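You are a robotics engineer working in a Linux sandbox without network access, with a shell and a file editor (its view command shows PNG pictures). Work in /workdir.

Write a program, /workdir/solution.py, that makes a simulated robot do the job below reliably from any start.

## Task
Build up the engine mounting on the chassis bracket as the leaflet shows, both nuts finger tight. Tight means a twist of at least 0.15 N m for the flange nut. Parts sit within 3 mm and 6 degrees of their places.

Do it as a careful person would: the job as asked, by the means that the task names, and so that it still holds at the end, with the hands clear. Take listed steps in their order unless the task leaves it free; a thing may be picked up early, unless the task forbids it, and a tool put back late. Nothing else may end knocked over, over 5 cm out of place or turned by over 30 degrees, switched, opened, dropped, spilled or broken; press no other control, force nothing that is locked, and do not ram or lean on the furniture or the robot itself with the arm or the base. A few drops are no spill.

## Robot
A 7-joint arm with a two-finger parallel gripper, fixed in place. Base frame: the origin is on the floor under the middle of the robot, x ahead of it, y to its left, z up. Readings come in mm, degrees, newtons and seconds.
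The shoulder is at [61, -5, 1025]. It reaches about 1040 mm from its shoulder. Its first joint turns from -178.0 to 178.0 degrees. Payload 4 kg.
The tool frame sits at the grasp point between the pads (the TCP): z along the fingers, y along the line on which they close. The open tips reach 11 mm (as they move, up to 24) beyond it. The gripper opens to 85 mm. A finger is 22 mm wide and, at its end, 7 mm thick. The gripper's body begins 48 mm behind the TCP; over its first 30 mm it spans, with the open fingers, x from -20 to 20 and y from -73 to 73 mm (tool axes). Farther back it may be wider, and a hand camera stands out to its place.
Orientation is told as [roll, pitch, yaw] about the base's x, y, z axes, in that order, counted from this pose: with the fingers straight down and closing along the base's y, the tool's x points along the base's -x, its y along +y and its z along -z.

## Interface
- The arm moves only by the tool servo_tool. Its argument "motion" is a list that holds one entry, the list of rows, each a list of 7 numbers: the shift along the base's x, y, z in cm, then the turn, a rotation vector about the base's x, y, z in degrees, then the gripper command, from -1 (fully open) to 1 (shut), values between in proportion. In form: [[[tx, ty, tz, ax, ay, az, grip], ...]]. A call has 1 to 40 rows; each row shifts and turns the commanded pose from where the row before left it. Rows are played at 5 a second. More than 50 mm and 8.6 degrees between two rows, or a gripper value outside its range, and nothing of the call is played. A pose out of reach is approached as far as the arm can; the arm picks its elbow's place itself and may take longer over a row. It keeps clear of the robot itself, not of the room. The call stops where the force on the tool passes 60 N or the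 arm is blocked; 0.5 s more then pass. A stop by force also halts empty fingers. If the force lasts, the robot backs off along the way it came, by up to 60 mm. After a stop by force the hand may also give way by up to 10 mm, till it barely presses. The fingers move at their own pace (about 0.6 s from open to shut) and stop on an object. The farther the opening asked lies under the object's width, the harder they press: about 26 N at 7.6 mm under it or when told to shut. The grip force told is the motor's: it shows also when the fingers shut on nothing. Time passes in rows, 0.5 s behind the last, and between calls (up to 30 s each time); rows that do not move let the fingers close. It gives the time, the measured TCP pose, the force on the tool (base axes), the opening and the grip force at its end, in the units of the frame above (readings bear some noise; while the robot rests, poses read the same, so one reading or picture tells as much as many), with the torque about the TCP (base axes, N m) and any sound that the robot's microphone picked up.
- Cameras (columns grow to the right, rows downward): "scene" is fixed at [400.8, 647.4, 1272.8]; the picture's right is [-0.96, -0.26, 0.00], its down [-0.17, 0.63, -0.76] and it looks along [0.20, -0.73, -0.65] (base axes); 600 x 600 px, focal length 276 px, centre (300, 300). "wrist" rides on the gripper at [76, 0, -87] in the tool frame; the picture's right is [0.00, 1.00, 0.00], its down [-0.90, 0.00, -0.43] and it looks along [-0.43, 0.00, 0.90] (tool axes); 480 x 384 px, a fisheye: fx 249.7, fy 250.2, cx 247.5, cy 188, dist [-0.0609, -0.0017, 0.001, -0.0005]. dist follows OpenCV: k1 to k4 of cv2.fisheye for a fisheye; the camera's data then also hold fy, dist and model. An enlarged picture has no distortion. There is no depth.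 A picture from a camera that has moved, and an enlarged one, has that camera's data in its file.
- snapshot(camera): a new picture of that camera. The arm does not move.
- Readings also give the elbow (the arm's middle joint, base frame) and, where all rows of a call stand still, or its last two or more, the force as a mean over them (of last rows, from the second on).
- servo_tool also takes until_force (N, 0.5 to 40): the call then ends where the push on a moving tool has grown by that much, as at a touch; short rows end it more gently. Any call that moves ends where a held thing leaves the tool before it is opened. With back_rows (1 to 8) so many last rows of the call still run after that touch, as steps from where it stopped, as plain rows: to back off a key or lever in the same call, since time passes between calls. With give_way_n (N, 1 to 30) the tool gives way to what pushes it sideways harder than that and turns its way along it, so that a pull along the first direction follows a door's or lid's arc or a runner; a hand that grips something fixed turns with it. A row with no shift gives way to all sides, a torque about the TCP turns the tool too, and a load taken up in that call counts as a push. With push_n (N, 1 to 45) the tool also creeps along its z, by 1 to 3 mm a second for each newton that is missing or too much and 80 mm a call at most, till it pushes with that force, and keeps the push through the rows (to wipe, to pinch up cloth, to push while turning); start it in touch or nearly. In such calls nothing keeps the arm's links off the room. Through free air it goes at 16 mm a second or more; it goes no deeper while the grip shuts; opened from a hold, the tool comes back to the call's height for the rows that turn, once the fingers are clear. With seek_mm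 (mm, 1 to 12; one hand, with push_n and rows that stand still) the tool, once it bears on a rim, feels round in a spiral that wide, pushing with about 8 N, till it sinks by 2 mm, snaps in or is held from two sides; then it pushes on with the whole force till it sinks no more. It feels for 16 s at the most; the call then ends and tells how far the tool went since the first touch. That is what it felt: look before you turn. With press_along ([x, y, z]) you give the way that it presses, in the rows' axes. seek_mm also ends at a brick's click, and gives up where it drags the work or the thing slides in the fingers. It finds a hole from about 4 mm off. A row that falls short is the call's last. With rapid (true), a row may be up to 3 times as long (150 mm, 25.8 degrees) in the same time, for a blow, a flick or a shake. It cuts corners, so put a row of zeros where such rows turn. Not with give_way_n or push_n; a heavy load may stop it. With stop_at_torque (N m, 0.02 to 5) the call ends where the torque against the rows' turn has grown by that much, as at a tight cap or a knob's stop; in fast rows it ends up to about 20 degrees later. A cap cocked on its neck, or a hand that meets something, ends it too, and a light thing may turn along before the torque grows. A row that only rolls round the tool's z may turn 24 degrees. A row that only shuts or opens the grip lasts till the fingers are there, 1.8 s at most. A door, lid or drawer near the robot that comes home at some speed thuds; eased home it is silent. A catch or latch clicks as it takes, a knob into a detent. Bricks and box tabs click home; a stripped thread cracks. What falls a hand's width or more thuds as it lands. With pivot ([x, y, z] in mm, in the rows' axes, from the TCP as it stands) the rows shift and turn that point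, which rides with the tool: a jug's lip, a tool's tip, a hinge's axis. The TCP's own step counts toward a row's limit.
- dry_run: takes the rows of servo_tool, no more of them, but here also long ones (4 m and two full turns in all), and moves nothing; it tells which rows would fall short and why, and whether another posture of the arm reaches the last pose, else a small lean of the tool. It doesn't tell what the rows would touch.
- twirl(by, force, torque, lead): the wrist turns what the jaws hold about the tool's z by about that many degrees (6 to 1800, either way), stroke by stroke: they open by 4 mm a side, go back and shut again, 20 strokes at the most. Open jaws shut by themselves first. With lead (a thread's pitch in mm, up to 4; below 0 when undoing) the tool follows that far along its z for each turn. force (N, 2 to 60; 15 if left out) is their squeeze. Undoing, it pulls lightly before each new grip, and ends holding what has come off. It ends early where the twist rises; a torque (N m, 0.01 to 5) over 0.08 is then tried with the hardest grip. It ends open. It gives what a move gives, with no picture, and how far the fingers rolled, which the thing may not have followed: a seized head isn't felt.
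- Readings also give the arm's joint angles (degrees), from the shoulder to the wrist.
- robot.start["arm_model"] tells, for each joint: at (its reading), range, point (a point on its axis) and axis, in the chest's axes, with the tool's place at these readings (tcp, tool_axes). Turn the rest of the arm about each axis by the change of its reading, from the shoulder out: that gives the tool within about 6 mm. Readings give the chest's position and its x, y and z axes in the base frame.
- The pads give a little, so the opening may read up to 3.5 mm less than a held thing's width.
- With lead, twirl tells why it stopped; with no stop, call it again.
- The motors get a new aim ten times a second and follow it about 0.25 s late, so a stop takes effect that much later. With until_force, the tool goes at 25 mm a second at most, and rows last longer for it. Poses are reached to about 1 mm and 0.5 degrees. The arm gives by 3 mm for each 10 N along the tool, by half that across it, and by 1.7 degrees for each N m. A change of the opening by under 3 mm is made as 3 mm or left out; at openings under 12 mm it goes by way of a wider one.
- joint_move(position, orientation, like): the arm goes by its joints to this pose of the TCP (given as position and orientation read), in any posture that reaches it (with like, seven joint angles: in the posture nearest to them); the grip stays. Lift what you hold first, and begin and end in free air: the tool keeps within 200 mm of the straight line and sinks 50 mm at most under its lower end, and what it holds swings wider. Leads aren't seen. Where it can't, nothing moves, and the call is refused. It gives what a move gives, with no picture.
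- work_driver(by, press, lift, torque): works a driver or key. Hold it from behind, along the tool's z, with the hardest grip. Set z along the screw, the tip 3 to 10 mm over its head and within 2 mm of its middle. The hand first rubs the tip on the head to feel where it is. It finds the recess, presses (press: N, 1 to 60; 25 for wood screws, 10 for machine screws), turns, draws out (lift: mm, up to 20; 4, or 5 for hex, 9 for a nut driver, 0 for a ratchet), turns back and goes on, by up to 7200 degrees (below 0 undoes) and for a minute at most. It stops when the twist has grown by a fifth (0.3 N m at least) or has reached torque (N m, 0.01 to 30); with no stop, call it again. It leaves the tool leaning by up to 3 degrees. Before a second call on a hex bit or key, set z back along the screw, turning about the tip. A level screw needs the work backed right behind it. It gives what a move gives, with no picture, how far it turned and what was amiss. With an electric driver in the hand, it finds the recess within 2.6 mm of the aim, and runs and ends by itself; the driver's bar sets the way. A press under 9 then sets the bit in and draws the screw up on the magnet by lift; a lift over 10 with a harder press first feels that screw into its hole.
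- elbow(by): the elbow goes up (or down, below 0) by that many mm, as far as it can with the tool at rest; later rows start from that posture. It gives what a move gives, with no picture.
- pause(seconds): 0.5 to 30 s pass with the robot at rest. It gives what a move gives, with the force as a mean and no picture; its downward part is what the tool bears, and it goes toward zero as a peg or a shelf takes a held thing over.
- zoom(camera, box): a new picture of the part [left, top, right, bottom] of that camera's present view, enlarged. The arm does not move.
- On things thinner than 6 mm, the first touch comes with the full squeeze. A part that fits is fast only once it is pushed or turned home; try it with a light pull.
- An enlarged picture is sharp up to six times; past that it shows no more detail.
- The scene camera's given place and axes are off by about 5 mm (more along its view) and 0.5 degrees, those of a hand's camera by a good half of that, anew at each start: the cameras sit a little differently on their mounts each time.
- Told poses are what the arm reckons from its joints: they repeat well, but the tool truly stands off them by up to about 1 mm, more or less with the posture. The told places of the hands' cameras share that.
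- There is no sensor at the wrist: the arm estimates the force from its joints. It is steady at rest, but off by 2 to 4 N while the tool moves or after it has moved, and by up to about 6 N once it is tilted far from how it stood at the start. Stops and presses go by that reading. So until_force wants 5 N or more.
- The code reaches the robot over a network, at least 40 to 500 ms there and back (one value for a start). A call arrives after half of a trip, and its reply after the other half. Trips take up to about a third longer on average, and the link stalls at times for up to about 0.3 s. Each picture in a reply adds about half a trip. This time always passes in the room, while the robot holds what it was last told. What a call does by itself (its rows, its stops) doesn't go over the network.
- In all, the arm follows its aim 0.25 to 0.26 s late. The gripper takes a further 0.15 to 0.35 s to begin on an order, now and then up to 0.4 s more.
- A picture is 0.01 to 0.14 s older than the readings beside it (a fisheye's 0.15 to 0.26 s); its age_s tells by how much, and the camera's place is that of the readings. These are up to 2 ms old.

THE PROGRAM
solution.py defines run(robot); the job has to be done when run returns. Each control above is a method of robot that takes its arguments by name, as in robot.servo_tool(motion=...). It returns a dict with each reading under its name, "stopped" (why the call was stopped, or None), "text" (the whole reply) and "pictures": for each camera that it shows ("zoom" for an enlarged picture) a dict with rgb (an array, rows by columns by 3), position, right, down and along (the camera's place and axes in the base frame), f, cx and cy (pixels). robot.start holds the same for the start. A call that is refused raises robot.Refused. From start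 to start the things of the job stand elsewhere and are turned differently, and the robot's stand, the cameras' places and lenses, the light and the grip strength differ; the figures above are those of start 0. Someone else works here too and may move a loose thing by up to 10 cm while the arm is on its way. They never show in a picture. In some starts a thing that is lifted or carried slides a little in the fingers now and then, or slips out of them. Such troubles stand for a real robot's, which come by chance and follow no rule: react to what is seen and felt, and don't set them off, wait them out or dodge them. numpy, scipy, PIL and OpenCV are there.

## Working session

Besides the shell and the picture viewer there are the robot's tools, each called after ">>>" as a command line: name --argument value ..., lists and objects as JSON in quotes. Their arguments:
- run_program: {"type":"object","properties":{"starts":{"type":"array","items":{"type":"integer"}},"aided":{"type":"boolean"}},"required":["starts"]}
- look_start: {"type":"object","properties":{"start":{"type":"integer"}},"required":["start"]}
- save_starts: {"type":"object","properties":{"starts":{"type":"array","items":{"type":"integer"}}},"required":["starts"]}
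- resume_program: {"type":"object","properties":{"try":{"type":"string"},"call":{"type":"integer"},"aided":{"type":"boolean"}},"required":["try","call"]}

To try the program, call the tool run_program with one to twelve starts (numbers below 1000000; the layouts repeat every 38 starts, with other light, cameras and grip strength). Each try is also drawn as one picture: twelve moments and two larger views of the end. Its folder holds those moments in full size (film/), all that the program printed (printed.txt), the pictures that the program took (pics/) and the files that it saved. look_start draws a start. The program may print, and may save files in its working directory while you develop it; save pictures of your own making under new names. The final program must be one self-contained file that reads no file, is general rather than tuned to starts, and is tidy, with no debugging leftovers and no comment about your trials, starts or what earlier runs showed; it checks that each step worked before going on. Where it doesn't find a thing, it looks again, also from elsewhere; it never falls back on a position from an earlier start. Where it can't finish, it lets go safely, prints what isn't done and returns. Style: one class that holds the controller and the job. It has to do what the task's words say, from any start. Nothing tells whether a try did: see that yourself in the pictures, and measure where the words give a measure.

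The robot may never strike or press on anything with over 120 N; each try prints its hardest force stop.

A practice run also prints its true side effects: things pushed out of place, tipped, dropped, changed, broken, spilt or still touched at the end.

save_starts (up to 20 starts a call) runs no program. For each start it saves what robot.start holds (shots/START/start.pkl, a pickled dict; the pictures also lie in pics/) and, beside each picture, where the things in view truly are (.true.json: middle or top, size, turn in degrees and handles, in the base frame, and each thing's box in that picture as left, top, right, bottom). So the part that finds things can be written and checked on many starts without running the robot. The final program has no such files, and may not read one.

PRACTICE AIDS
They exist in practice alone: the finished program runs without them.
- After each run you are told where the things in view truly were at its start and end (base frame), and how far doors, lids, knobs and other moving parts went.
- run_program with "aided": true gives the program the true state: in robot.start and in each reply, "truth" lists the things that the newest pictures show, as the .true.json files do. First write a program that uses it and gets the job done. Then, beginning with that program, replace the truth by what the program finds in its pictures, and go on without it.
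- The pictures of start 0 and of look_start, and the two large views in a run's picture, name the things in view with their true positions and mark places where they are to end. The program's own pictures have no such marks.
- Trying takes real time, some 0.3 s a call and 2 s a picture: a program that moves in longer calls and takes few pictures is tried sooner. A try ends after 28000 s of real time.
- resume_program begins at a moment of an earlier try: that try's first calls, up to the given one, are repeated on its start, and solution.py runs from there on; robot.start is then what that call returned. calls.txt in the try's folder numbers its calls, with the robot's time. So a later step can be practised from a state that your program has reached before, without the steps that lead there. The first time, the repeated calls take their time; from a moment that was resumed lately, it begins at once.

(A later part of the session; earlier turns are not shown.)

```bash
cd /workdir; sed -n 470,940p src/core.py
```

```text
        owners, rays, looks = [], [], []
        for number, picture in enumerate(pictures):
            grey = cv2.cvtColor(picture["rgb"], cv2.COLOR_RGB2GRAY)
            keys, found = cv2.SIFT_create(900, contrastThreshold=0.01).detectAndCompute(grey, None)
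            if keys:
                pixels = np.array([(key.pt[0] - 0.25, key.pt[1] - 0.25, 1.0) for key in keys])
                owners += [number] * len(keys)
                rays.append(pixels @ np.linalg.inv(picture["K"]).T)
                looks.append(found)
        owners, rays, looks = np.array(owners), np.concatenate(rays), np.concatenate(looks)
        groups = cv2.FlannBasedMatcher().knnMatch(looks, looks, 6)
        pairs = np.array([(m.queryIdx, m.trainIdx) for group in groups for m in group[:-1]
                          if m.distance < 0.85 * group[-1].distance]).T
        eyes, axes = (np.array([p["told"][i] for p in pictures])[owners[pairs]] for i in (0, 1))
        moved = np.linalg.norm(eyes[0] - eyes[1], axis=1) > 20
        return eyes[:, moved], axes[:, moved], rays[pairs][:, moved]

    @staticmethod
    def parallax(matches, error, level):
        """How far apart each pair of rays meets the bench, for a given mount error and bench height."""
        eyes, axes, rays = matches
        eyes = eyes + axes @ error[:3]
        rays = np.einsum("...ij,...j->...i", axes, rays @ spin(error[3:], 1.0).T)
        spots = eyes[..., :2] + rays[..., :2] * (level - eyes[..., 2:]) / rays[..., 2:]
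        return spots[0] - spots[1]

    def rough_level(self, pictures):
        matches = self.matched_rays(pictures)
        levels = pictures[0]["eye"][2] - np.arange(200, 700, 2.0)
        votes = [np.sum(np.linalg.norm(self.parallax(matches, self.mount_error, level), axis=1) < 0.8)
                 for level in levels]
        return levels[np.argmax(votes)] if max(votes) > 60 else None

    def calibrate(self, pictures):
        """Finds the error of the camera's mount and the bench's height that make the pictures agree."""
        matches, guess = self.matched_rays(pictures), np.r_[self.mount_error, self.level]
        for limit, scale in ((15.0, 2.0), (4.0, 0.5), (1.5, 0.4)):
            close = np.linalg.norm(self.parallax(matches, guess[:6], guess[6]), axis=1) < limit
            chosen = [entry[:, close] for entry in matches]
            guess = least_squares(lambda x: self.parallax(chosen, x[:6], x[6]).ravel(), guess,
                                  loss="cauchy", f_scale=scale).x
        self.mount_error, self.level = guess[:6], guess[6]
        for picture in pictures:
            self.place_camera(picture)

    # ---- models

    @staticmethod
    def circle(radius, height, x=0.0):
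        """Points of a level circle, each followed by its tangent."""
        turn = np.linspace(0, 2 * np.pi, int(16 + 2 * radius), endpoint=False)
        c, s = np.cos(turn), np.sin(turn)
        return np.c_[x + radius * c, radius * s, height + 0 * c, -s, c, 0 * c]

    @staticmethod
    def line(start, end):
        """Points of a line, each followed by its tangent."""
        run = np.subtract(end, start)
        points = np.linspace(start, end, int(np.linalg.norm(run) / 1.5) + 3)[1:-1]
        return np.c_[points, np.tile(run / np.linalg.norm(run), (len(points), 1))]

    @staticmethod
    def solid(kind, points):
        """Which points, in the part's own frame, lie inside it."""
        x, y, z = np.moveaxis(points, -1, 0)
        if kind == "foot":
            off = abs(x) - SPAN / 2
            plate = (np.hypot(np.maximum(off, 0), y) < FOOT_END) & (np.hypot(off, y) > FOOT_HOLE) & (z < FOOT_PLATE)
            return (plate | (abs(points) < LUG).all(-1)) & (z > 0)
        section = np.zeros((640, 320), np.uint8)
        cv2.fillPoly(section, [np.round(10 * np.array(PROFILES[kind]) + (0, 10)).astype(np.int32)], 1)
        section = cv2.erode(section, np.ones((5, 5), np.uint8))
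        return section[np.clip(10 * z + 10, 0, 639).astype(int), np.clip(10 * np.hypot(x, y), 0, 319).astype(int)] > 0

    def creases(self, kind, eye):
        """The part's edges, with the outlines of its walls as seen from the eye, in its own frame."""
        if kind == "foot":
            found, aslant = [], eye[2] < 0.5 * abs(eye[1])
            for side, z in product((-1, 1), (0, FOOT_PLATE)):
                rim = self.circle(FOOT_END, z, side * SPAN / 2)
                found.append(self.circle(FOOT_HOLE, z, side * SPAN / 2))
                if z or aslant:
                    found += [rim[abs(rim[:, 0]) > SPAN / 2],
                              self.line(*[(x, side * FOOT_END, z) for x in (-SPAN / 2, SPAN / 2)])[::2]]
            for x, y in ((1, 1), (1, -1), (-1, -1), (-1, 1)):
                found.append(self.line(LUG * (x, y, 1), LUG * (y, -x, 1)))
                if aslant:
                    found.append(self.line(LUG * (x, y, 1), LUG * (x, y, 0) + FOOT_PLATE * UP))
            return np.concatenate(found)
        profile = PROFILES[kind]
        found = [self.circle(r, z) for r, z in profile if r > 0]
        if kind == "nut":
            return np.concatenate(found[:4] + found[6:])
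        for (r0, z0), (r1, z1) in zip(profile, profile[1:]):
            if z1 - z0 > 11 and np.hypot(*eye[:2]) > 2 * r0:
                for side in (-1, 1):
                    out = flat(bearing(eye) + side * np.degrees(np.arccos(r0 / np.hypot(*eye[:2]))))
                    found.append(self.line(r0 * out + z0 * UP, r1 * out + z1 * UP))
        return np.concatenate(found)

    def outline(self, part):
        return part.place + self.creases(part.kind, UP)[::3, :3] @ part.axes.T

    @staticmethod
    def behind_fingers(picture, points):
        place, axes, width = picture["hand"]
        eye, points = (picture["eye"] - place) @ axes, (points - place) @ axes
        hidden = np.zeros(len(points), bool)
        for x in (12.0, 0.0, -12.0):
            share = (eye[0] - x) / np.maximum(eye[0] - points[:, 0], 1e-3)
            _, y, z = (eye + share[:, None] * (points - eye)).T
            hidden |= (share < 1) & (z < fingertip(width) + 1) & ((abs(y) > width / 2 - 1) | (z < -46))
        return hidden

    @staticmethod
    def project(picture, points):
        seen = (points - picture["eye"]) @ picture["axes"] @ picture["K"].T
        return seen[..., :2] / np.maximum(seen[..., 2:], 1e-3)

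    def visible_creases(self, kind, place, axes, picture):
        """The edge points that nothing hides in this picture, with the edge directions to expect there."""
        creases = self.creases(kind, (picture["eye"] - place) @ axes)
        points = place + creases[:, :3] @ axes.T
        sight = picture["eye"] - points
        sight /= np.linalg.norm(sight, axis=1, keepdims=True)
        rays = points[:, None] + np.geomspace(0.5, 80, 50)[:, None] * sight[:, None]
        hidden = self.behind_fingers(picture, points)
        for other in [Part(kind, place, axes)] + self.built + self.studs * (kind != "stud"):
            if apart(other.place, place) < 70:
                hidden |= self.solid(other.kind, (rays - other.place) @ np.linalg.inv(other.axes).T).any(1)
        pixels = self.project(picture, points)
        keep = ~hidden & ((pixels > 3) & (pixels < np.array(picture["rgb"].shape[1::-1]) - 4)).all(1)
        dx, dy = (self.project(picture, points + creases[:, 3:] @ axes.T * 0.1) - pixels).T
        normals = 2 * np.arctan2(dx, -dy)[keep]
        return creases[keep, :3], np.c_[np.cos(normals), np.sin(normals)]

    def fit(self, part, pictures, shifts, turns=()):
        """Moves the part along the given shifts and turns, each about as long as the doubt, to match the pictures."""
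        ways = np.array([(*way, 0, 0, 0) for way in shifts] + [(0, 0, 0, *way) for way in turns])
        random = np.random.default_rng(0)
        mean, spread = np.zeros(len(ways)), np.eye(len(ways))
        pivot = KINDS[part.kind].height / 2 * UP if part.kind in KINDS else UP

        def poses(amounts):
            steps = amounts @ ways
            axes = Rotation.from_rotvec(steps[..., 3:], degrees=True).as_matrix() @ part.axes
            return part.place + steps[..., :3] + (part.axes - axes) @ pivot, axes

        def scores(amounts, views):
            places, axes = poses(amounts)
            total = np.zeros(len(amounts))
            for picture, field, points, normals in views:
                pixels = self.project(picture, places[:, None] + points @ axes.transpose(0, 2, 1))
                total += (cv2.remap(field, pixels.astype(np.float32), None, cv2.INTER_LINEAR) * normals).sum((1, 2))
            return total / max(sum(len(view[2]) for view in views), 40)

        def viewed(blur, power):
            views = []
            for picture in pictures:
                points, normals = self.visible_creases(part.kind, *poses(mean), picture)
                if len(points) > 10:
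                    views.append((picture, self.picture_edges(picture, part.place, blur, power), points, normals))
            return views

        for blur, power, draws, rounds in ((0.6, 1.0, 150 * len(ways), 4), (0.1, 0.75, 60 * len(ways), 9)):
            views = viewed(blur, power)
            for _ in range(rounds):
                amounts = np.r_[random.multivariate_normal(mean, spread, draws), [mean]]
                merit = scores(amounts, views) * (1 - 0.006 * np.minimum((amounts ** 2).sum(1), 25))
                best = amounts[np.argsort(-merit)[:draws // 10]]
                mean, spread = best[:len(best) // 3].mean(0), 1.5 * np.cov(best.T) + 1e-6 * np.eye(len(ways))
            mean, spread = best[0], spread + 0.005 * np.eye(len(ways))
        return Part(part.kind, *poses(mean), float(scores(mean[None], viewed(0.1, 1.0))[0]))

    def fit_standing(self, part, pictures, doubt):
        turns = [doubt * UP] if part.kind == "foot" or 45 < part.tilt < 135 else ()
        return self.fit(part, pictures, doubt * EYE[:2], turns)

    # ---- obstacles

    def stereo_points(self, left, right):
        """Points on and over the bench, from a pair of sweeps."""
        eye, base = left[0]["eye"], right[0]["eye"] - left[0]["eye"]
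        height = eye[2] - self.level
        scale = 370 / height
        grid = self.grid(eye + 0.35 * height * flat(bearing(base) + 90), np.array([1.6, 0.95]) * height, scale,
                         bearing(base))
        sides = []
        for pictures in (left, right):
            image, mask = np.zeros(grid[2][::-1] + (3,), np.uint8), np.zeros(grid[2][::-1], np.uint8)
            for picture in pictures[::-1]:
                shades = np.clip((self.shades(picture) - 2.7) * 87, 0, 255).astype(np.uint8)
                tile, seen = self.rectify(picture, shades, self.level, grid)
                image[seen > 0], mask = tile[seen > 0], mask | seen
            sides.append((image, cv2.erode(mask, np.ones((9, 9), np.uint8))))
        matcher = cv2.StereoSGBM_create(-40, 112, 5, 400, 3200, 1, 31, 12, 120, 1, cv2.STEREO_SGBM_MODE_HH4)
        padded = [np.pad(image, ((24, 24), (0, 0), (0, 0))) for image, _ in sides]
        shift = np.concatenate([matcher.compute(*(image[top:top + 168] for image in padded))[24:-24]
                                for top in range(0, grid[2][1], 120)]) / 16.0
        rows, columns = np.nonzero((shift > -4) & (sides[0][1] > 0))
        shift = shift[rows, columns]
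        both = sides[1][1][rows, np.clip(columns - shift, 0, grid[2][0] - 1).astype(int)] > 0
        shift -= np.median(np.r_[shift[both & (shift < 1.2)], 0])
        feet = np.c_[np.c_[columns, rows, np.ones_like(rows)] @ grid[0].T, np.full(len(rows), self.level)]
        return (feet + (shift / (shift + np.hypot(*base[:2]) * scale))[:, None] * (eye - feet))[both]

    def cells(self, points):
        cells = np.round((points[..., :2] - self.middle[:2]) / 2).astype(int) + len(self.relief) // 2
        return tuple(np.moveaxis(np.clip(cells, 0, len(self.relief) - 1), -1, 0)[::-1])

    def map_relief(self, left, right):
        if apart(left[0]["eye"], right[0]["eye"]) < 25:
            return
        points = self.stereo_points(left, right)
        fresh = np.full_like(self.relief, -99.0)
        np.maximum.at(fresh, self.cells(points), points[:, 2] - self.level)
        fresh = cv2.medianBlur(fresh, 3)
        tall = (self.relief > 60) & (fresh > 10)
        self.relief = np.where(tall, np.maximum(self.relief, fresh), np.where(fresh > -99, fresh, self.relief))

    def relief_at(self, points, margin):
        """The greatest height within the margin of each point."""
        disc = cv2.getStructuringElement(cv2.MORPH_ELLIPSE, (int(margin) // 2 * 2 + 1,) * 2)
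        return cv2.dilate(self.relief, disc)[self.cells(points)]

    def stamp(self, points, height, margin=0):
        """Sets the relief to a known height within the outline of the points."""
        hull = cv2.convexHull(np.c_[self.cells(points)[::-1]].astype(np.int32))
        cv2.fillConvexPoly(self.relief, hull, float(height))
        if margin:
            cv2.polylines(self.relief, [hull], True, float(height), margin)

    def stamp_part(self, part):
        points = self.outline(part)
        heights = points[:, 2] - self.level
        if part.kind == "foot":
            lug = heights > heights.max() - 15
            self.stamp(points, heights[~lug].max())
            self.stamp(points[lug], heights.max(), 2)
        else:
            self.stamp(points, heights.max(), 3 * (part.kind in ("stud", "sleeve")))

    def stamp_assembly(self):
        bracket = self.seat("foot", 0, 0)
        for half, height in (((102, 61), FLANGE), ((100, 40), DECK)):
            corners = [(x * half[0], y * half[1], 0) for x in (-1, 1) for y in (-1, 1)]
            self.stamp(bracket.place + corners @ bracket.axes.T, height)
        for part in self.built + self.studs:
            self.stamp_part(part)

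    @staticmethod
    @lru_cache
    def hand_points(*widths):
        """Points on the underside of the camera, the gripper and its fingers at these openings, in the tool frame."""
        boxes = [(-20, 20, -73, 73, -45), (-56, 46, -46, 46, -76), (40, 102, -26, 26, -74), (-48, 48, -48, 48, -140)]
        for width, side in product(widths, (-1, 1)):
            tip, inner = fingertip(width), width / 2
            boxes += [(-11, 11, side * inner, side * (inner + 7), tip),
                      (-16, 16, side * inner, side * (inner + 22), tip - 30)]
        points = []
        for x0, x1, y0, y1, z in boxes:
            gap = 5 if z > -30 else 12
            xs, ys = (np.linspace(a, b, int(round(abs(b - a)) / gap) + 2) for a, b in ((x0, x1), (y0, y1)))
            points += [(x, y, z) for x in xs for y in ys]
            wall = (15, 35, 60, 90) if z < -70 else (15, 35)
            points += [(x, y, z - up) for x in (x0, x1) for y in ys[::2] for up in wall]
        return np.array(points)

    def headroom(self, points):
        """How far the points have to rise to pass well over the relief."""
        return (self.level + 12 + np.maximum(self.relief_at(points, 18), 14) - points[..., 2]).max(-1)

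    def room(self, points):
        """The sideways clearance of the points from the relief; below zero where they would touch."""
        heights = points[..., 2] - self.level
        room = 0
        for margin in (0, 2, 4, 6, 8, 10, 12, 14):
            relief = self.relief_at(points, margin)
            room = room + 2 * (heights > np.where(relief < 5.5, -1, relief + margin / 2)).all(-1)
        return room - 2

    # ---- finding things

    def find_bracket(self):
        """Looks over the bench from one place after another till the bracket shows."""
        self.face_front()
        eye = np.r_[(self.shoulder + 400 * flat(self.azimuth(self.aim)))[:2], self.aim[2] + 150]
        step, visited = -30 if self.azimuth(eye) > 0 else 30, []
        for _ in range(12):
            heading = self.azimuth(eye)
            pictures = [picture for side in (25, -25)
                        for picture in self.sweep(eye + side * flat(heading + 90), heading, 18.0)]
            level = self.rough_level(pictures)
            step = step if abs(heading + step) < 85 else -step
            goal = self.shoulder + 550 * flat(heading + step)
            if level is not None:
                self.level = level
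                score, angle, spot = self.best_bracket(pictures, eye + 100 * flat(heading))
                if score > 0.5 and abs(wrap(self.azimuth(spot) - heading)) < 15 or score > 0.62:
                    self.middle = np.r_[spot, level]
                    inward = angle + 90 + 180 * (abs(wrap(angle + 90 - self.azimuth(spot))) > 90)
                    self.inward, self.sideways = flat(inward), flat(inward + 90)
                    return
                if score > 0.3 and all(apart(spot, other) > 80 for other in visited):
                    goal = spot
            visited.append(goal)
            reach = np.clip(apart(goal, self.shoulder) - 70, 330, 560)
            eye[:2] = (self.shoulder + reach * flat(np.clip(self.azimuth(goal), -80, 80)))[:2]
        raise Stuck("the bracket was not found")

    def best_bracket(self, pictures, around):
        """Score, bearing and place of the outline that is most like the bracket."""
        grid = self.grid(around, 600, 0.5)
        flanges, deck = (self.edge_field(pictures, self.level + height, grid) for height in (FLANGE - 2, DECK))
        found = []
        for angle in np.arange(0, 180, 2.0):
            score = (0.7 * self.box_score(deck, (99.5, 39.5), angle, 0.5, 2)
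                     + 0.3 * self.box_score(flanges, (99.5, 60), angle, 0.5, 0))
            found += [(value, angle, spot) for value, spot in self.peaks(score, grid, -1, 1, 1)]
        return max(found, key=lambda entry: entry[0])

    def survey(self):
        """Views the bench round the bracket: calibrates, maps it and lists the parts. False if the studs are amiss."""
        stands = [(self.middle + u * self.sideways + n * self.inward, 370, slant)
                  for u, n, slant in ((-20, -50, 0), (-190, -50, 0), (-190, 150, 22), (90, 150, 22), (150, -50, 0))]
        pairs = [self.stereo(*stand) for stand in stands]
        self.views = list(zip(stands, pairs))
        low = []
        for heading in (bearing(self.sideways), bearing(self.sideways) - 180):
            self.travel(self.middle + 260 * UP, self.hand_axes(heading))
            low += self.sweep(self.middle + 240 * UP + 76 * flat(heading), heading, 0)
            self.move(self.middle + 260 * UP, rest=0)
        pictures = [picture for pair in pairs for side in pair for picture in side]
        self.calibrate(pictures + low)
        self.middle[2] = self.level
        self.studs = [self.fit(Part("stud", self.middle + side * SPAN / 2 * self.sideways + DECK * UP, EYE),
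                               low + pictures[:6], 4 * EYE[:2]) for side in (-1, 1)]
        if abs(apart(self.studs[0].place, self.studs[1].place) - SPAN) > 2:
            return False
        for number in (2, 3, 4, 1, 0):
            self.map_relief(*pairs[number])
        self.stamp_assembly()
        self.parts = self.detect(pictures, self.grid(self.middle, (540, 300), 1.0, bearing(self.sideways)))
        return True

    def detect(self, pictures, grid):
        """The parts that surely stand upright within the grid. All fits, also the poor ones, join the candidates."""
        fields = {height: self.edge_field(pictures, self.level + height, grid) for height in (3, 8, 14, 21, 44)}
        found = []
        for name, kind in KINDS.items():
            score = np.mean([self.ring_score(fields[height], radius) for radius, height in kind.rings], axis=0)
            spots = [np.r_[spot, self.level] for _, spot in self.peaks(score, grid, 0.35, 20, 6)]
            guesses = [Part(name, spot, EYE) for spot in spots]
            if name == "foot":
                guesses = [Part(name, (a + b) / 2, spin(UP, bearing(b - a))) for a, b in combinations(spots, 2)
                           if abs(apart(a, b) - SPAN) < 4]
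            for guess in guesses:
                showing = [p for p in pictures if (abs(self.project(p, guess.place + 10 * UP) - 240) < 235).all()]
                showing.sort(key=lambda p: apart(p["eye"], guess.place))
                part = self.fit_standing(guess, showing[:4], 1.0)
                self.candidates.append(part)
                excess = self.relief_at(guess.place, kind.radius) - kind.height
                if part.rank > kind.least and (name == "foot" or -8 < excess < 14):
                    found.append(part)
        parts, feet = [], [part for part in self.parts if part.kind == "foot"]
        for part in sorted(found, key=lambda p: -p.rank - KINDS[p.kind].radius / 50):
            if not any(other.covers(part.place) for other in parts + feet * (part.kind != "foot")):
                parts.append(part)
        return parts

    def scan(self, stand):
        """Looks at one stretch of the bench anew and updates the relief and the list of parts."""
        self.unflip_wrist()
        spot, (left, right) = stand[0], self.stereo(*stand)
        self.raise_elbow()
        self.map_relief(left, right)
        found = self.detect(left + right, self.grid(spot, (300, 170), 1.0, self.azimuth(spot) + 90))
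        self.parts = found + [part for part in self.parts if apart(part.place, spot) > 90
                              and all(apart(part.place, other.place) > 15 for other in found)]
        for part in self.parts:
            if part.kind == "sleeve":
                self.stamp_part(part)
        self.stamp_assembly()
        return found, (left, right)

    def look_for(self, name):
        """An upright part of this kind, seen just now where it was listed or else anywhere on the bench."""
        def trust(part):
            return part.score - 0.3 * sum(apart(part.place, spot) < 10 for spot in self.misses)

        stops = [self.middle + u * self.sideways + n * self.inward
                 for u, n in ((0, -60), (-250, -60), (-460, -100), (-460, 120), (-200, 130), (100, 130), (270, 0))]
        self.candidates = []
        while True:
            known = [part for part in self.parts if part.kind == name and trust(part) > 0]
            if known:
                spot = max(known, key=trust).place
            elif stops:
                spot = stops.pop(0)
            else:
                return self.look_closer([part for part in self.candidates if part.kind == name and trust(part) > 0.1])
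            found, _ = self.scan((np.r_[spot[:2], self.level], 330, 0))
            near = [part for part in found if part.kind == name and apart(part.place, spot) < 130 and trust(part) > 0]
            if near:
                return max(near, key=trust)

    def look_closer(self, doubtful):
        """The first of these doubtful finds that close-ups from several sides bear out."""
        doubtful = [part for part in doubtful if part.score > 0.33 and self.plausible(part)
                    and not any(other.covers(part.place) and other.rank > 1.1 * part.rank for other in self.parts)]
        for _ in range(4):
            if not doubtful:
                break
            part = max(doubtful, key=lambda found: found.score)
            doubtful = [other for other in doubtful if apart(other.place, part.place) > 15]
            pictures = self.views_of(part.kind, part.centre)
            seen = max((self.fit_standing(Part(name, part.place, part.axes), pictures, 2.0) for name in KINDS),
                       key=lambda found: found.score)
            if seen.kind == part.kind and seen.score > 0.45:
                self.scan((seen.place, 330, 0))
                return seen
        return None

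    def plausible(self, part):
        """Whether the part lies neither inside the bench or the bracket nor where one is built in."""
        bracket = self.seat("foot", 0, 0)
        x, y, z = ((self.outline(part) - bracket.place) @ bracket.axes).T
        return ((z > DECK * ((abs(x) < 95) & (abs(y) < 35)) - 8).all()
                and all(np.linalg.norm(part.centre - other.centre) > 4 for other in self.built))

    def changes(self, before, after, reach):
        """The spots where both sweeps of a pair show edges that were not there before."""
        eye, base = after[0][0]["eye"], after[1][0]["eye"] - after[0][0]["eye"]
        grid = self.grid(eye, (520, 260), 1.0, bearing(base))
        sides = []
        for pictures in zip(before, after):
            fresh = np.zeros(grid[2][::-1], np.float32)
            for tiles in zip(*pictures):
                (old, seen), (new, shown) = (self.rectify(tile, self.shades(tile), self.level, grid) for tile in tiles)
                old, new = (np.sqrt(np.linalg.norm(self.edges(image, 0, 0), axis=2)) for image in (old, new))
                gain = np.clip(12 * (new - 1.3 * cv2.dilate(old, None) - 0.02), 0, 1)
                fresh = np.maximum(fresh, gain * cv2.erode(seen & shown, None))
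            sides.append(cv2.GaussianBlur(fresh, (0, 0), 0.8))
        overlaps = np.array([sides[0] * np.roll(sides[1], shift, axis=1) for shift in range(13)])
        marked = (overlaps.max(0) > 0.2).astype(np.uint8)
        count, labels = cv2.connectedComponents(cv2.dilate(marked, np.ones((reach, reach), np.uint8)))
        found = []
        for label in range(1, count):
            rows, columns = np.nonzero((labels == label) & (marked > 0))
            weights = overlaps[:, rows, columns].sum(1)
            spot = np.r_[grid[0] @ (*cv2.minEnclosingCircle(np.c_[columns, rows].astype(np.int32))[0], 1), self.level]
            share = np.argmax(weights) / (np.argmax(weights) + np.hypot(*base[:2]))
            found.append((weights.max(), spot + share * (eye - spot)))
        found.sort(key=lambda entry: -entry[0])
        return [spot for weight, spot in found[:5] if weight > 12]

    def views_of(self, name, spot):
        """Close-ups of a part at a spot, from up to four sides."""
        self.unflip_wrist()
        heading, pictures = self.azimuth(spot), []
        radius = 110 if name == "foot" else np.hypot(KINDS[name].radius, KINDS[name].height / 2) + 25
        self.opening = 85.0
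        for across, back in ((0, 10), (120, 30), (0, 140), (-120, 30), (0, -110), (120, 140), (-120, 140), (0, 230)):
            axes = self.hand_axes(heading, np.clip(12 + back / 8, 0, 40))
            point = spot + across * flat(heading + 90) - back * flat(heading) + 250 * UP - axes @ self.mount
            point[2] += max(0, self.headroom(point + self.hand_points(self.opening) @ axes.T))
            if len(pictures) < 4 and self.reachable(point, axes):
                self.travel(point, axes)
                pictures.append(self.close_up(spot, radius))
        return pictures
```

```bash
cd /workdir; sed -n 940,1360p src/core.py
```

```text
    def slide(self, guess, picture, field):
        """The guess, moved level to where its edges match those of the picture best."""
        points, normals = self.visible_creases(guess.kind, guess.place, guess.axes, picture)
        if len(points) < 10:
            return guess
        places = guess.place + np.mgrid[-44:45:2, -44:45:2, :1].reshape(3, -1).T
        pixels = self.project(picture, places[:, None] + points @ guess.axes.T).astype(np.float32)
        scores = (cv2.remap(field, pixels, None, cv2.INTER_LINEAR) * normals).sum((1, 2)) / max(len(points), 40)
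        return Part(guess.kind, places[np.argmax(scores)], guess.axes, scores.max())

    def rough_poses(self, name, spot, picture):
        """Fits to one picture that start from all the ways in which the part may lie near the spot."""
        if name == "foot":
            field, side = self.picture_edges(picture, spot, 1.2), self.level + FOOT_END
            return [self.slide(Part(name, np.r_[spot[:2], z], spin(UP, heading) @ spin(EYE[0], tilt)), picture, field)
                    for z, tilt in ((max(spot[2] - 17, self.level), 0), (side, TOPPLED), (side, -TOPPLED))
                    for heading in range(0, 180, 3)]
        tilts = np.linspace(0, 90, 5) if name == "sleeve" else np.linspace(0, 180, 9)
        attitudes = [spin(UP, heading) @ spin(EYE[1], tilt) for tilt in tilts
                     for heading in np.linspace(0, 360, int(1 + 16 * np.sin(np.radians(tilt))), endpoint=False)]
        return [self.fit(Part(name, spot - KINDS[name].height / 2 * axes[:, 2], axes), [picture], 7 * EYE[:2], [4 * UP])
                for axes in attitudes]

    def find_pose(self, name, spot, pictures):
        """The best fit of a part near the spot, whichever way up it lies."""
        found = sorted(self.rough_poses(name, spot, pictures[0]), key=lambda part: -part.score)
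        ray = (pictures[0]["eye"] - spot) / np.linalg.norm(pictures[0]["eye"] - spot)
        for keep, doubt in ((10, 1.0), (3, 0.4)):
            found = [self.fit(part, pictures, doubt * np.array([EYE[0], EYE[1], 7 * ray]),
                              8 * doubt * part.axes.T[:3 if name == "foot" else 2]) for part in found[:keep]]
            found.sort(key=lambda part: -part.score - self.plausible(part))
        return found[0].upended() if name == "sleeve" and found[0].tilt > 90 else found[0]

    def suspects(self, name, near):
        """Spots where a lost part may lie, the likeliest first."""
        yield from [spot for spot in self.hints if apart(spot, near) < 20]
        order = sorted(self.views[1:], key=lambda view: apart(view[0][0], near))
        for stand, before in self.views[:1] + order:
            spots = self.changes(before, self.scan(stand)[1], 41 if name == "foot" else 13)
            yield from sorted(spots, key=lambda spot: apart(spot, near))
            yield from self.hints

    def find_fallen(self, name, near):
        """Searches for a part that has fallen or been knocked over."""
        tried = []
        for spot in self.suspects(name, near):
            if all(np.linalg.norm(spot - other) > 12 for other in tried):
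                tried.append(spot)
                pictures = self.views_of(name, spot)
                part = self.find_pose(name, spot, pictures) if pictures else None
                if part and part.score > 0.55 and self.plausible(part):
                    self.scan((np.r_[part.centre[:2], self.level], 330, 0))
                    return part
        return None

    def find(self, name, lost):
        if lost is None:
            part = self.look_for(name) or self.find_fallen(name, self.middle)
        else:
            part = self.find_fallen(name, lost) or self.look_for(name)
        if not part:
            raise Stuck(f"no {name} was found")
        return part

    # ---- picking

    def grasp_pose(self, stand, tips, width, heading, lean=0.0, corner=None):
        """The tool pose for a grip. The corner tells how far from their middle the pads' ends cross the part's axis."""
        axes = self.hand_axes(heading, lean)
        if corner is None:
            sag = 8 * abs(axes[2, 0])
            extra = min(sag, 0.3 * tips)
            corner, tips = (sag - extra) / (axes[2, 0] or 1), tips + extra
        point = tips * UP - axes @ (-corner, 0, fingertip(width))
        return stand.place + stand.axes @ point, stand.axes @ axes

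    def grips(self, part):
        """The ways to take a part as it lies: the frame it stands in, fingertip height, width and heading."""
        kind = KINDS[part.kind]
        if part.kind == "foot" and part.tilt <= 45:
            return [(part, kind.tips, kind.width, heading) for heading in (0, 180)]
        if part.kind == "foot":
            along, across = part.axes[:, 0], flat(bearing(part.axes[:, 0]) - 90)
            axes = np.c_[across, along, np.cross(across, along)]
            stand = Part(part.kind, part.place + 35 * part.axes[:, 2] - 12 * axes[:, 2], axes)
            return [(stand, 2.5, 2 * LUG[0], heading) for heading in (0, 180)]
        if not 45 < part.tilt < 135:
            stand = part.upended() if part.tilt > 90 else part
            return [(stand, kind.tips, kind.width, heading) for heading in range(0, 360, 10)]
        base = np.r_[part.centre[:2], self.outline(part)[:, 2].min()]
        stand = Part(part.kind, base, spin(UP, bearing(part.axes[:, 2])))
        return [(stand, tips, width, heading) for tips in ((2.5, 5.5) if kind.radius < 20 else (12,))
                for width, heading in ((kind.width, 0), (kind.height, 90), (kind.width, 180), (kind.height, 270))]

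    def righting(self, name, axis):
        """The lean that brings a held axis most nearly upright, and the tilt that is then left."""
        axis = -axis if name == "sleeve" and axis[2] > 0 else axis
        lean = np.clip(np.degrees(np.arctan2(axis[0], -axis[2])), -42, 50)
        return lean, np.degrees(np.arccos(np.clip(self.hand_axes(0, lean)[2] @ axis, -1, 1)))

    def plan_grasp(self, part):
        """The best roomy grasp, or else a narrow one with the pads' corners that disregards low relief."""
        outline = self.outline(part)
        self.stamp(outline, outline[:, 2].min() - self.level - 2, 6)
        if part.kind == "foot" and part.tilt > 45:
            plate = outline[(outline - part.place) @ part.axes[:, 2] < FOOT_PLATE + 1]
            self.stamp(plate, plate[:, 2].max() - self.level)
        for low, gaps, corners in ((0, (16, 9), (None,)), (15, (9, 4), (-9, -5, 0, 5, 9))):
            self.relief[self.relief < low] = 0
            for other in self.parts:
                if 15 < apart(other.place, part.place) < 130 and other.score > 0.7:
                    self.stamp_part(other)
            self.stamp_assembly()
            plan = self.choose(list(self.grasps(part, gaps, corners)))
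            if plan:
                return plan
        return None

    def grasps(self, part, gaps, corners):
        """Plans for all grips and leans: cost, tool pose, points of the hand, width and spare opening."""
        leans = (0, 5, 10, 15, 20, 26, 33, 40, 48, 55, -5, -10, -15, -20, -26)
        for (stand, tips, width, heading), lean, gap, corner in product(self.grips(part), leans, gaps, corners):
            point, axes = self.grasp_pose(stand, tips + 1.5 * (corner is not None), width, heading, lean, corner)
            cost = 0.9 * abs(lean) + 4 * (lean != 0)
            if part.tilt > 45:
                cost = 0.6 * self.righting(part.kind, part.axes[:, 2] @ axes)[1] + 0.1 * abs(lean) + tips
            cost += sum(12 * max(np.trace(axes.T @ turned) - 2, 0) for there, turned in self.tried
                        if apart(point, there) < 15)
            if axes[2, 2] < -0.55 and axes[2, 0] > -0.6:
                body = self.hand_points(width, width + gap)
                yield cost + 2 * abs(corner or 0) - gap / 3, point, axes, body, width, gap

    def choose(self, plans):
        """The best of the plans (cost, point, axes, points of the body, ...) that has room and is in reach."""
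        merits = [merit for first in range(0, len(plans), 200) for merit in self.merits(plans[first:first + 200])]
        return plans[np.argmax(merits)] if np.isfinite(merits).any() else None

    def merits(self, plans):
        costs, points, axes, bodies = (np.array(entries) for entries in list(zip(*plans))[:4])
        bodies = points[:, None] + bodies @ axes.transpose(0, 2, 1)
        rooms, rises = self.room(bodies), np.maximum(self.headroom(bodies), 100)
        twists = abs(wrap(np.array(list(map(self.heading, axes))) - list(map(self.azimuth, points))))
        allowed = ((rooms >= 0) & (twists <= 140) & self.reachable(points, axes)
                   & self.reachable(points + rises[:, None] * UP, axes))
        return np.where(allowed, 3 * np.minimum(rooms, 8) + rooms - costs - 0.02 * twists, -np.inf)

    def look_at(self, part):
        kind = KINDS[part.kind]
        radius = 85 if part.kind == "foot" else np.hypot(kind.radius, kind.height / 2) + 10
        return [self.close_up(part.centre, radius)]

    def pick(self, part):
        """Hovers, looks again, grips and measures how the part sits in the hand. Tells whether it is held."""
        plan = self.plan_grasp(part)
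        if not plan:
            return False
        _, point, axes, _, self.gauge, gap = plan
        self.tried.append((point, axes))
        self.opening = self.gauge + gap
        rise = self.outline(part)[:, 2].max() + 25 - (point + self.hand_points(self.gauge) @ axes.T)[:, 2].min()
        if not self.travel(point + rise * UP, axes):
            return False
        pictures = self.look_at(part)
        seen = self.fit_standing(part, pictures, 2.0)
        if seen.score < max(0.5 * part.score, 0.8 * self.fit_standing(part.upended(), pictures, 2.0).score):
            return False
        turn = seen.axes @ part.axes.T
        point, axes = seen.place + turn @ (point - part.place), turn @ axes
        self.move(np.r_[point[:2], self.aim[2] - 10], axes, rest=1)
        if self.move(point, pace=5, until_force=9):
            self.settle(point)
            self.jaws(self.gauge - 5 if "rubber" in part.kind else 0)
            if self.holding:
                self.held = self.in_hand(self.fit_standing(self.squeezed(seen), self.look_at(seen), 1.0))
                self.parts = [other for other in self.parts if apart(other.place, seen.place) > 15]
                self.origin = self.aim, self.aim_axes
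                if abs(seen.place[2] - self.level) < 1:
                    self.spots.append(seen.place)
                self.move(self.aim + 15 * UP, pace=8, rest=1)
                return True
            self.jaws(self.gauge + gap)
        self.move(self.aim + 50 * UP)
        return False

    def squeezed(self, part):
        """The part as the fingers flatten it."""
        ratio = min((self.width + 0.6) / self.gauge, 1.0) if "rubber" in part.kind else 1.0
        across = self.axes[:, 1]
        return Part(part.kind, part.place, (EYE + (ratio - 1) * np.outer(across, across)) @ part.axes)

    def in_hand(self, part):
        left, _, right = np.linalg.svd(part.axes)
        return Part(part.kind, (part.place - self.position) @ self.axes, self.axes.T @ left @ right, part.score)

    def in_room(self, part):
        return Part(part.kind, self.position + self.axes @ part.place, self.axes @ part.axes, part.score)

    @property
    def holding(self):
        return self.reading["grip_force"] > 1.5 and abs(self.width - self.gauge) < 7

    def stand_up(self):
        """Sets the held part down on a free spot, as nearly upright as the hand can turn it."""
        self.move(self.aim + 10 * UP)
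        self.check_held()
        held = self.held
        best = self.righting(held.kind, held.axes[:, 2])[0] * (abs(held.axes[1, 2]) < 0.7)
        body = np.r_[self.outline(held), self.hand_points(self.width + 13)]
        plans = []
        for spot in self.spots:
            crowding = 0.05 * self.relief_at(spot, 90) + 0.15 * max(apart(spot, self.shoulder) - 630, 0)
            for twist, share in product(range(-135, 136, 15), (1.0, 0.85, 0.7, 0.5, 0.0)):
                axes = self.hand_axes(self.azimuth(spot) + twist, share * best)
                point = np.r_[(spot - axes @ held.centre)[:2], self.level - (body @ axes.T)[:, 2].min()]
                outward = axes @ held.axes[:, 2] @ flat(self.azimuth(spot))
                plans.append(((1 - share) * abs(best) + 4 * outward + crowding, point, axes, body))
        plan = self.choose(plans)
        if plan:
            self.origin = plan[1:3]
        self.set_down()

    def set_down(self):
        point, axes = self.origin
        self.travel(point + 15 * UP, axes)
        self.move(point - 3 * UP, pace=2, until_force=6)
        self.hints = [self.in_room(self.held).centre]
        self.let_go()

    def check_held(self):
        """Measures anew how the part sits in the fingers. Tells whether it was seen there."""
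        part = self.squeezed(self.in_room(self.held))
        pictures = self.look_at(part)
        x, y, _ = self.axes.T
        ray = part.centre - pictures[0]["eye"]
        ray /= np.linalg.norm(ray)
        fits = []
        for doubt in (1.0, 2.0, 3.5):
            fits.append(self.fit(part, pictures, [1.5 * doubt * np.cross(ray, y), 0.3 * y, 1.2 * doubt * ray],
                                 [0.7 * x, 2.5 * doubt * y]))
            fits[-1].score -= 0.03 * (doubt - 1)
            if fits[-1].score > 0.7:
                break
        best = max(fits, key=lambda found: found.score)
        if best.score > 0.4:
            self.held = self.in_hand(best)
        return best.score > 0.4

    # ---- placing

    def seat(self, name, number, height):
        """A part on stud number 0 or 1, with its base at this height over the bench."""
        line = self.studs[1].place - self.studs[0].place
        middle = self.studs[0].place + line / 2 if name == "foot" else self.studs[number].place
        return Part(name, np.r_[middle[:2], self.level + height], spin(UP, bearing(line)))

    def stud_heading(self):
        heading = bearing(self.studs[1].place - self.studs[0].place)
        return heading + 180 * (abs(wrap(heading - self.azimuth(self.middle))) > 90)

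    def holding_pose(self, goal, heading):
        """The tool pose that holds the part upright with its base at the goal."""
        axes = self.hand_axes(heading)
        axes = Rotation.align_vectors([UP], [axes @ self.held.axes[:, 2]])[0].as_matrix() @ axes
        return goal - axes @ self.held.place, axes

    def plan_placing(self, goal):
        """The heading that leaves the hand most room at the goal."""
        along = self.stud_heading()
        body = self.hand_points(self.width + 13)
        body = body[body[:, 2] < fingertip(self.width) - 25]
        plan = self.choose([(abs(turn) / 15, *self.holding_pose(goal, along + turn), body, along + turn)
                            for turn in range(-180, 180, 180 if self.held.kind == "foot" else 15)])
        return plan[-1] if plan else along

    def put_on(self, number):
        """Lowers the held part over its stud and lets go, if it goes down far enough."""
        name = self.held.kind
        rest = STUD_END if name == "nut" else KINDS[name].seat
        hover = self.seat(name, number, STUD_TOP + 7).place
        heading = self.plan_placing(self.seat(name, number, rest).place)
        for attempt in range(3):
            if attempt and name != "foot":
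                self.travel(*self.holding_pose(hover + 20 * UP - (KINDS[name].radius + 22) * flat(heading), heading))
                self.sight_stud(number)
                hover = self.seat(name, number, STUD_TOP + 7).place
            if not (self.travel(*self.holding_pose(hover, heading)) and self.line_up(hover, heading)):
                return False
            top = self.aim
            self.move(top - (STUD_TOP + 12 - rest) * UP, pace=3, until_force=9)
            gap = self.in_room(self.held).place[2] - self.level - rest
            if gap < 2.8 or "rubber" in name and gap + rest < SLEEVE_TOP + 1.5:
                self.let_go()
                return True
            self.move(top + 8 * UP, pace=6, until_force=15)
        return False

    def line_up(self, hover, heading):
        """Brings the part, as it is seen in the fingers, over its stud."""
        for _ in range(3):
            if not self.check_held():
                return False
            point, axes = self.holding_pose(hover, heading)
            if apart(point, self.position) < 0.45 and abs(point[2] - self.position[2]) < 3:
                break
            self.settle(point, axes)
        return True

    def sight_stud(self, number):
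        end = self.close_up(self.seat("stud", number, STUD_TOP - 6).place, 20)
        self.studs[number] = self.fit(self.studs[number], [end], 1.5 * EYE[:2])

    def let_go(self):
        self.held = None
        self.jaws(self.width + 13)
        self.move(np.r_[self.aim[:2], max(self.aim[2] + 25, self.level + 125)], pace=15, rest=1)

    def sits(self, name, number, height):
        """Looks whether the part is on its stud at this height."""
        part = self.seat(name, number, height)
        self.opening = 70
        self.travel(self.seat(name, number, 135).place, self.hand_axes(self.stud_heading()))
        found = self.fit(part, self.look_at(part), [0.5 * EYE[0], 0.5 * EYE[1], 1.5 * UP])
        return found.score > 0.45 and apart(found.place, part.place) < 2.5 and abs(found.place - part.place)[2] < 3.5

    def twirl(self, number, height, by, torque):
        """Turns the nut. Tells how far the fingers rolled and whether the twist reached the torque."""
        self.opening = KINDS["nut"].width + 13
        stand = Part("nut", self.seat("nut", number, height).place, EYE)
        point, axes = self.grasp_pose(stand, KINDS["nut"].tips, KINDS["nut"].width, self.stud_heading())
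        self.move(point + 15 * UP, axes)
        self.move(point, pace=5, until_force=9)
        self.settle(point)
        self.reading = self.robot.twirl(by=by, lead=PITCH, force=15, torque=torque)
        self.aim, self.aim_axes, self.opening = self.position, self.axes, self.width
        rolled, tight = abs(self.reading["fingers rolled"]), "torque" in (self.reading["stopped"] or "")
        self.move(self.aim + 15 * UP, pace=8, rest=1)
        return rolled, tight

    def tighten(self, number):
        """Runs the nut down till it is seen seated and a second try meets the torque again."""
        seat, height = KINDS["nut"].seat, STUD_END
        for torque in (0.3, 0.3, 0.3, 0.3, 0.25, 0.25, 0.22, 0.22):
            rolled, tight = self.twirl(number, height, 720, torque)
            height = max(height - PITCH * rolled / 360, seat)
            if tight and self.sits("nut", number, seat):
                if self.twirl(number, seat, 120, 0.22)[1]:
                    return
        raise Stuck("the nut did not come tight")

    # ---- the job

    def build_in(self, name, number):
        """Finds, fetches and seats one part, and goes after it again if it is moved, slips or lies askew."""
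        height = STUD_END if name == "nut" else KINDS[name].seat
        goal, lost = self.seat(name, number, height), None
        for _ in range(12):
            part = self.find(name, lost)
            if np.linalg.norm(part.centre - goal.centre) < 2.5 and part.tilt < 5:
                break
            self.hints = [part.centre]
            try:
                if not self.pick(part):
                    self.misses.append(part.place)
                    lost = None if lost is None else part.centre
                    continue
                if part.tilt > 45 or not self.put_on(number):
                    self.stand_up()
                    lost = self.hints[0]
                    continue
            except Dropped:
                self.held = None
            lost = self.position
            if apart(lost, goal.place) < 60 and self.sits(name, number, height):
                break
        else:
            raise Stuck(f"the {name} could not be put in")
        if name == "nut":
            self.tighten(number)
        self.built.append(self.seat(name, number, KINDS[name].seat))
        self.stamp_assembly()
        if name not in ("foot", "nut"):
            self.sight_stud(number)
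        self.views[0] = self.views[0][0], self.stereo(*self.views[0][0])

    def stand_back(self):
        """Sets down whatever is still held and lifts the hand clear."""
        if self.held:
            with suppress(Dropped):
                self.set_down()
            self.held = None
        self.opening = float(np.clip(self.width, self.opening, 85))
        self.move(np.r_[self.aim[:2], max(self.aim[2], self.level + 200)], pace=20)

    def get_bearings(self):
        for _ in range(3):
            self.find_bracket()
            if self.survey():
                return
        raise Stuck("the studs were not found")

    def job(self):
        steps = [(name, number) for name in KINDS for number in range(1 if name == "foot" else 2)]
        try:
            self.get_bearings()
            while steps:
                self.build_in(*steps[0])
                steps.pop(0)
        except (Stuck, self.robot.Refused) as reason:
            print(f"Stopped: {reason}. Not done:", ", ".join(f"{name} {number + 1}" for name, number in steps))
        finally:
            self.stand_back()


def run(robot):
    Fitter(robot).job()
```

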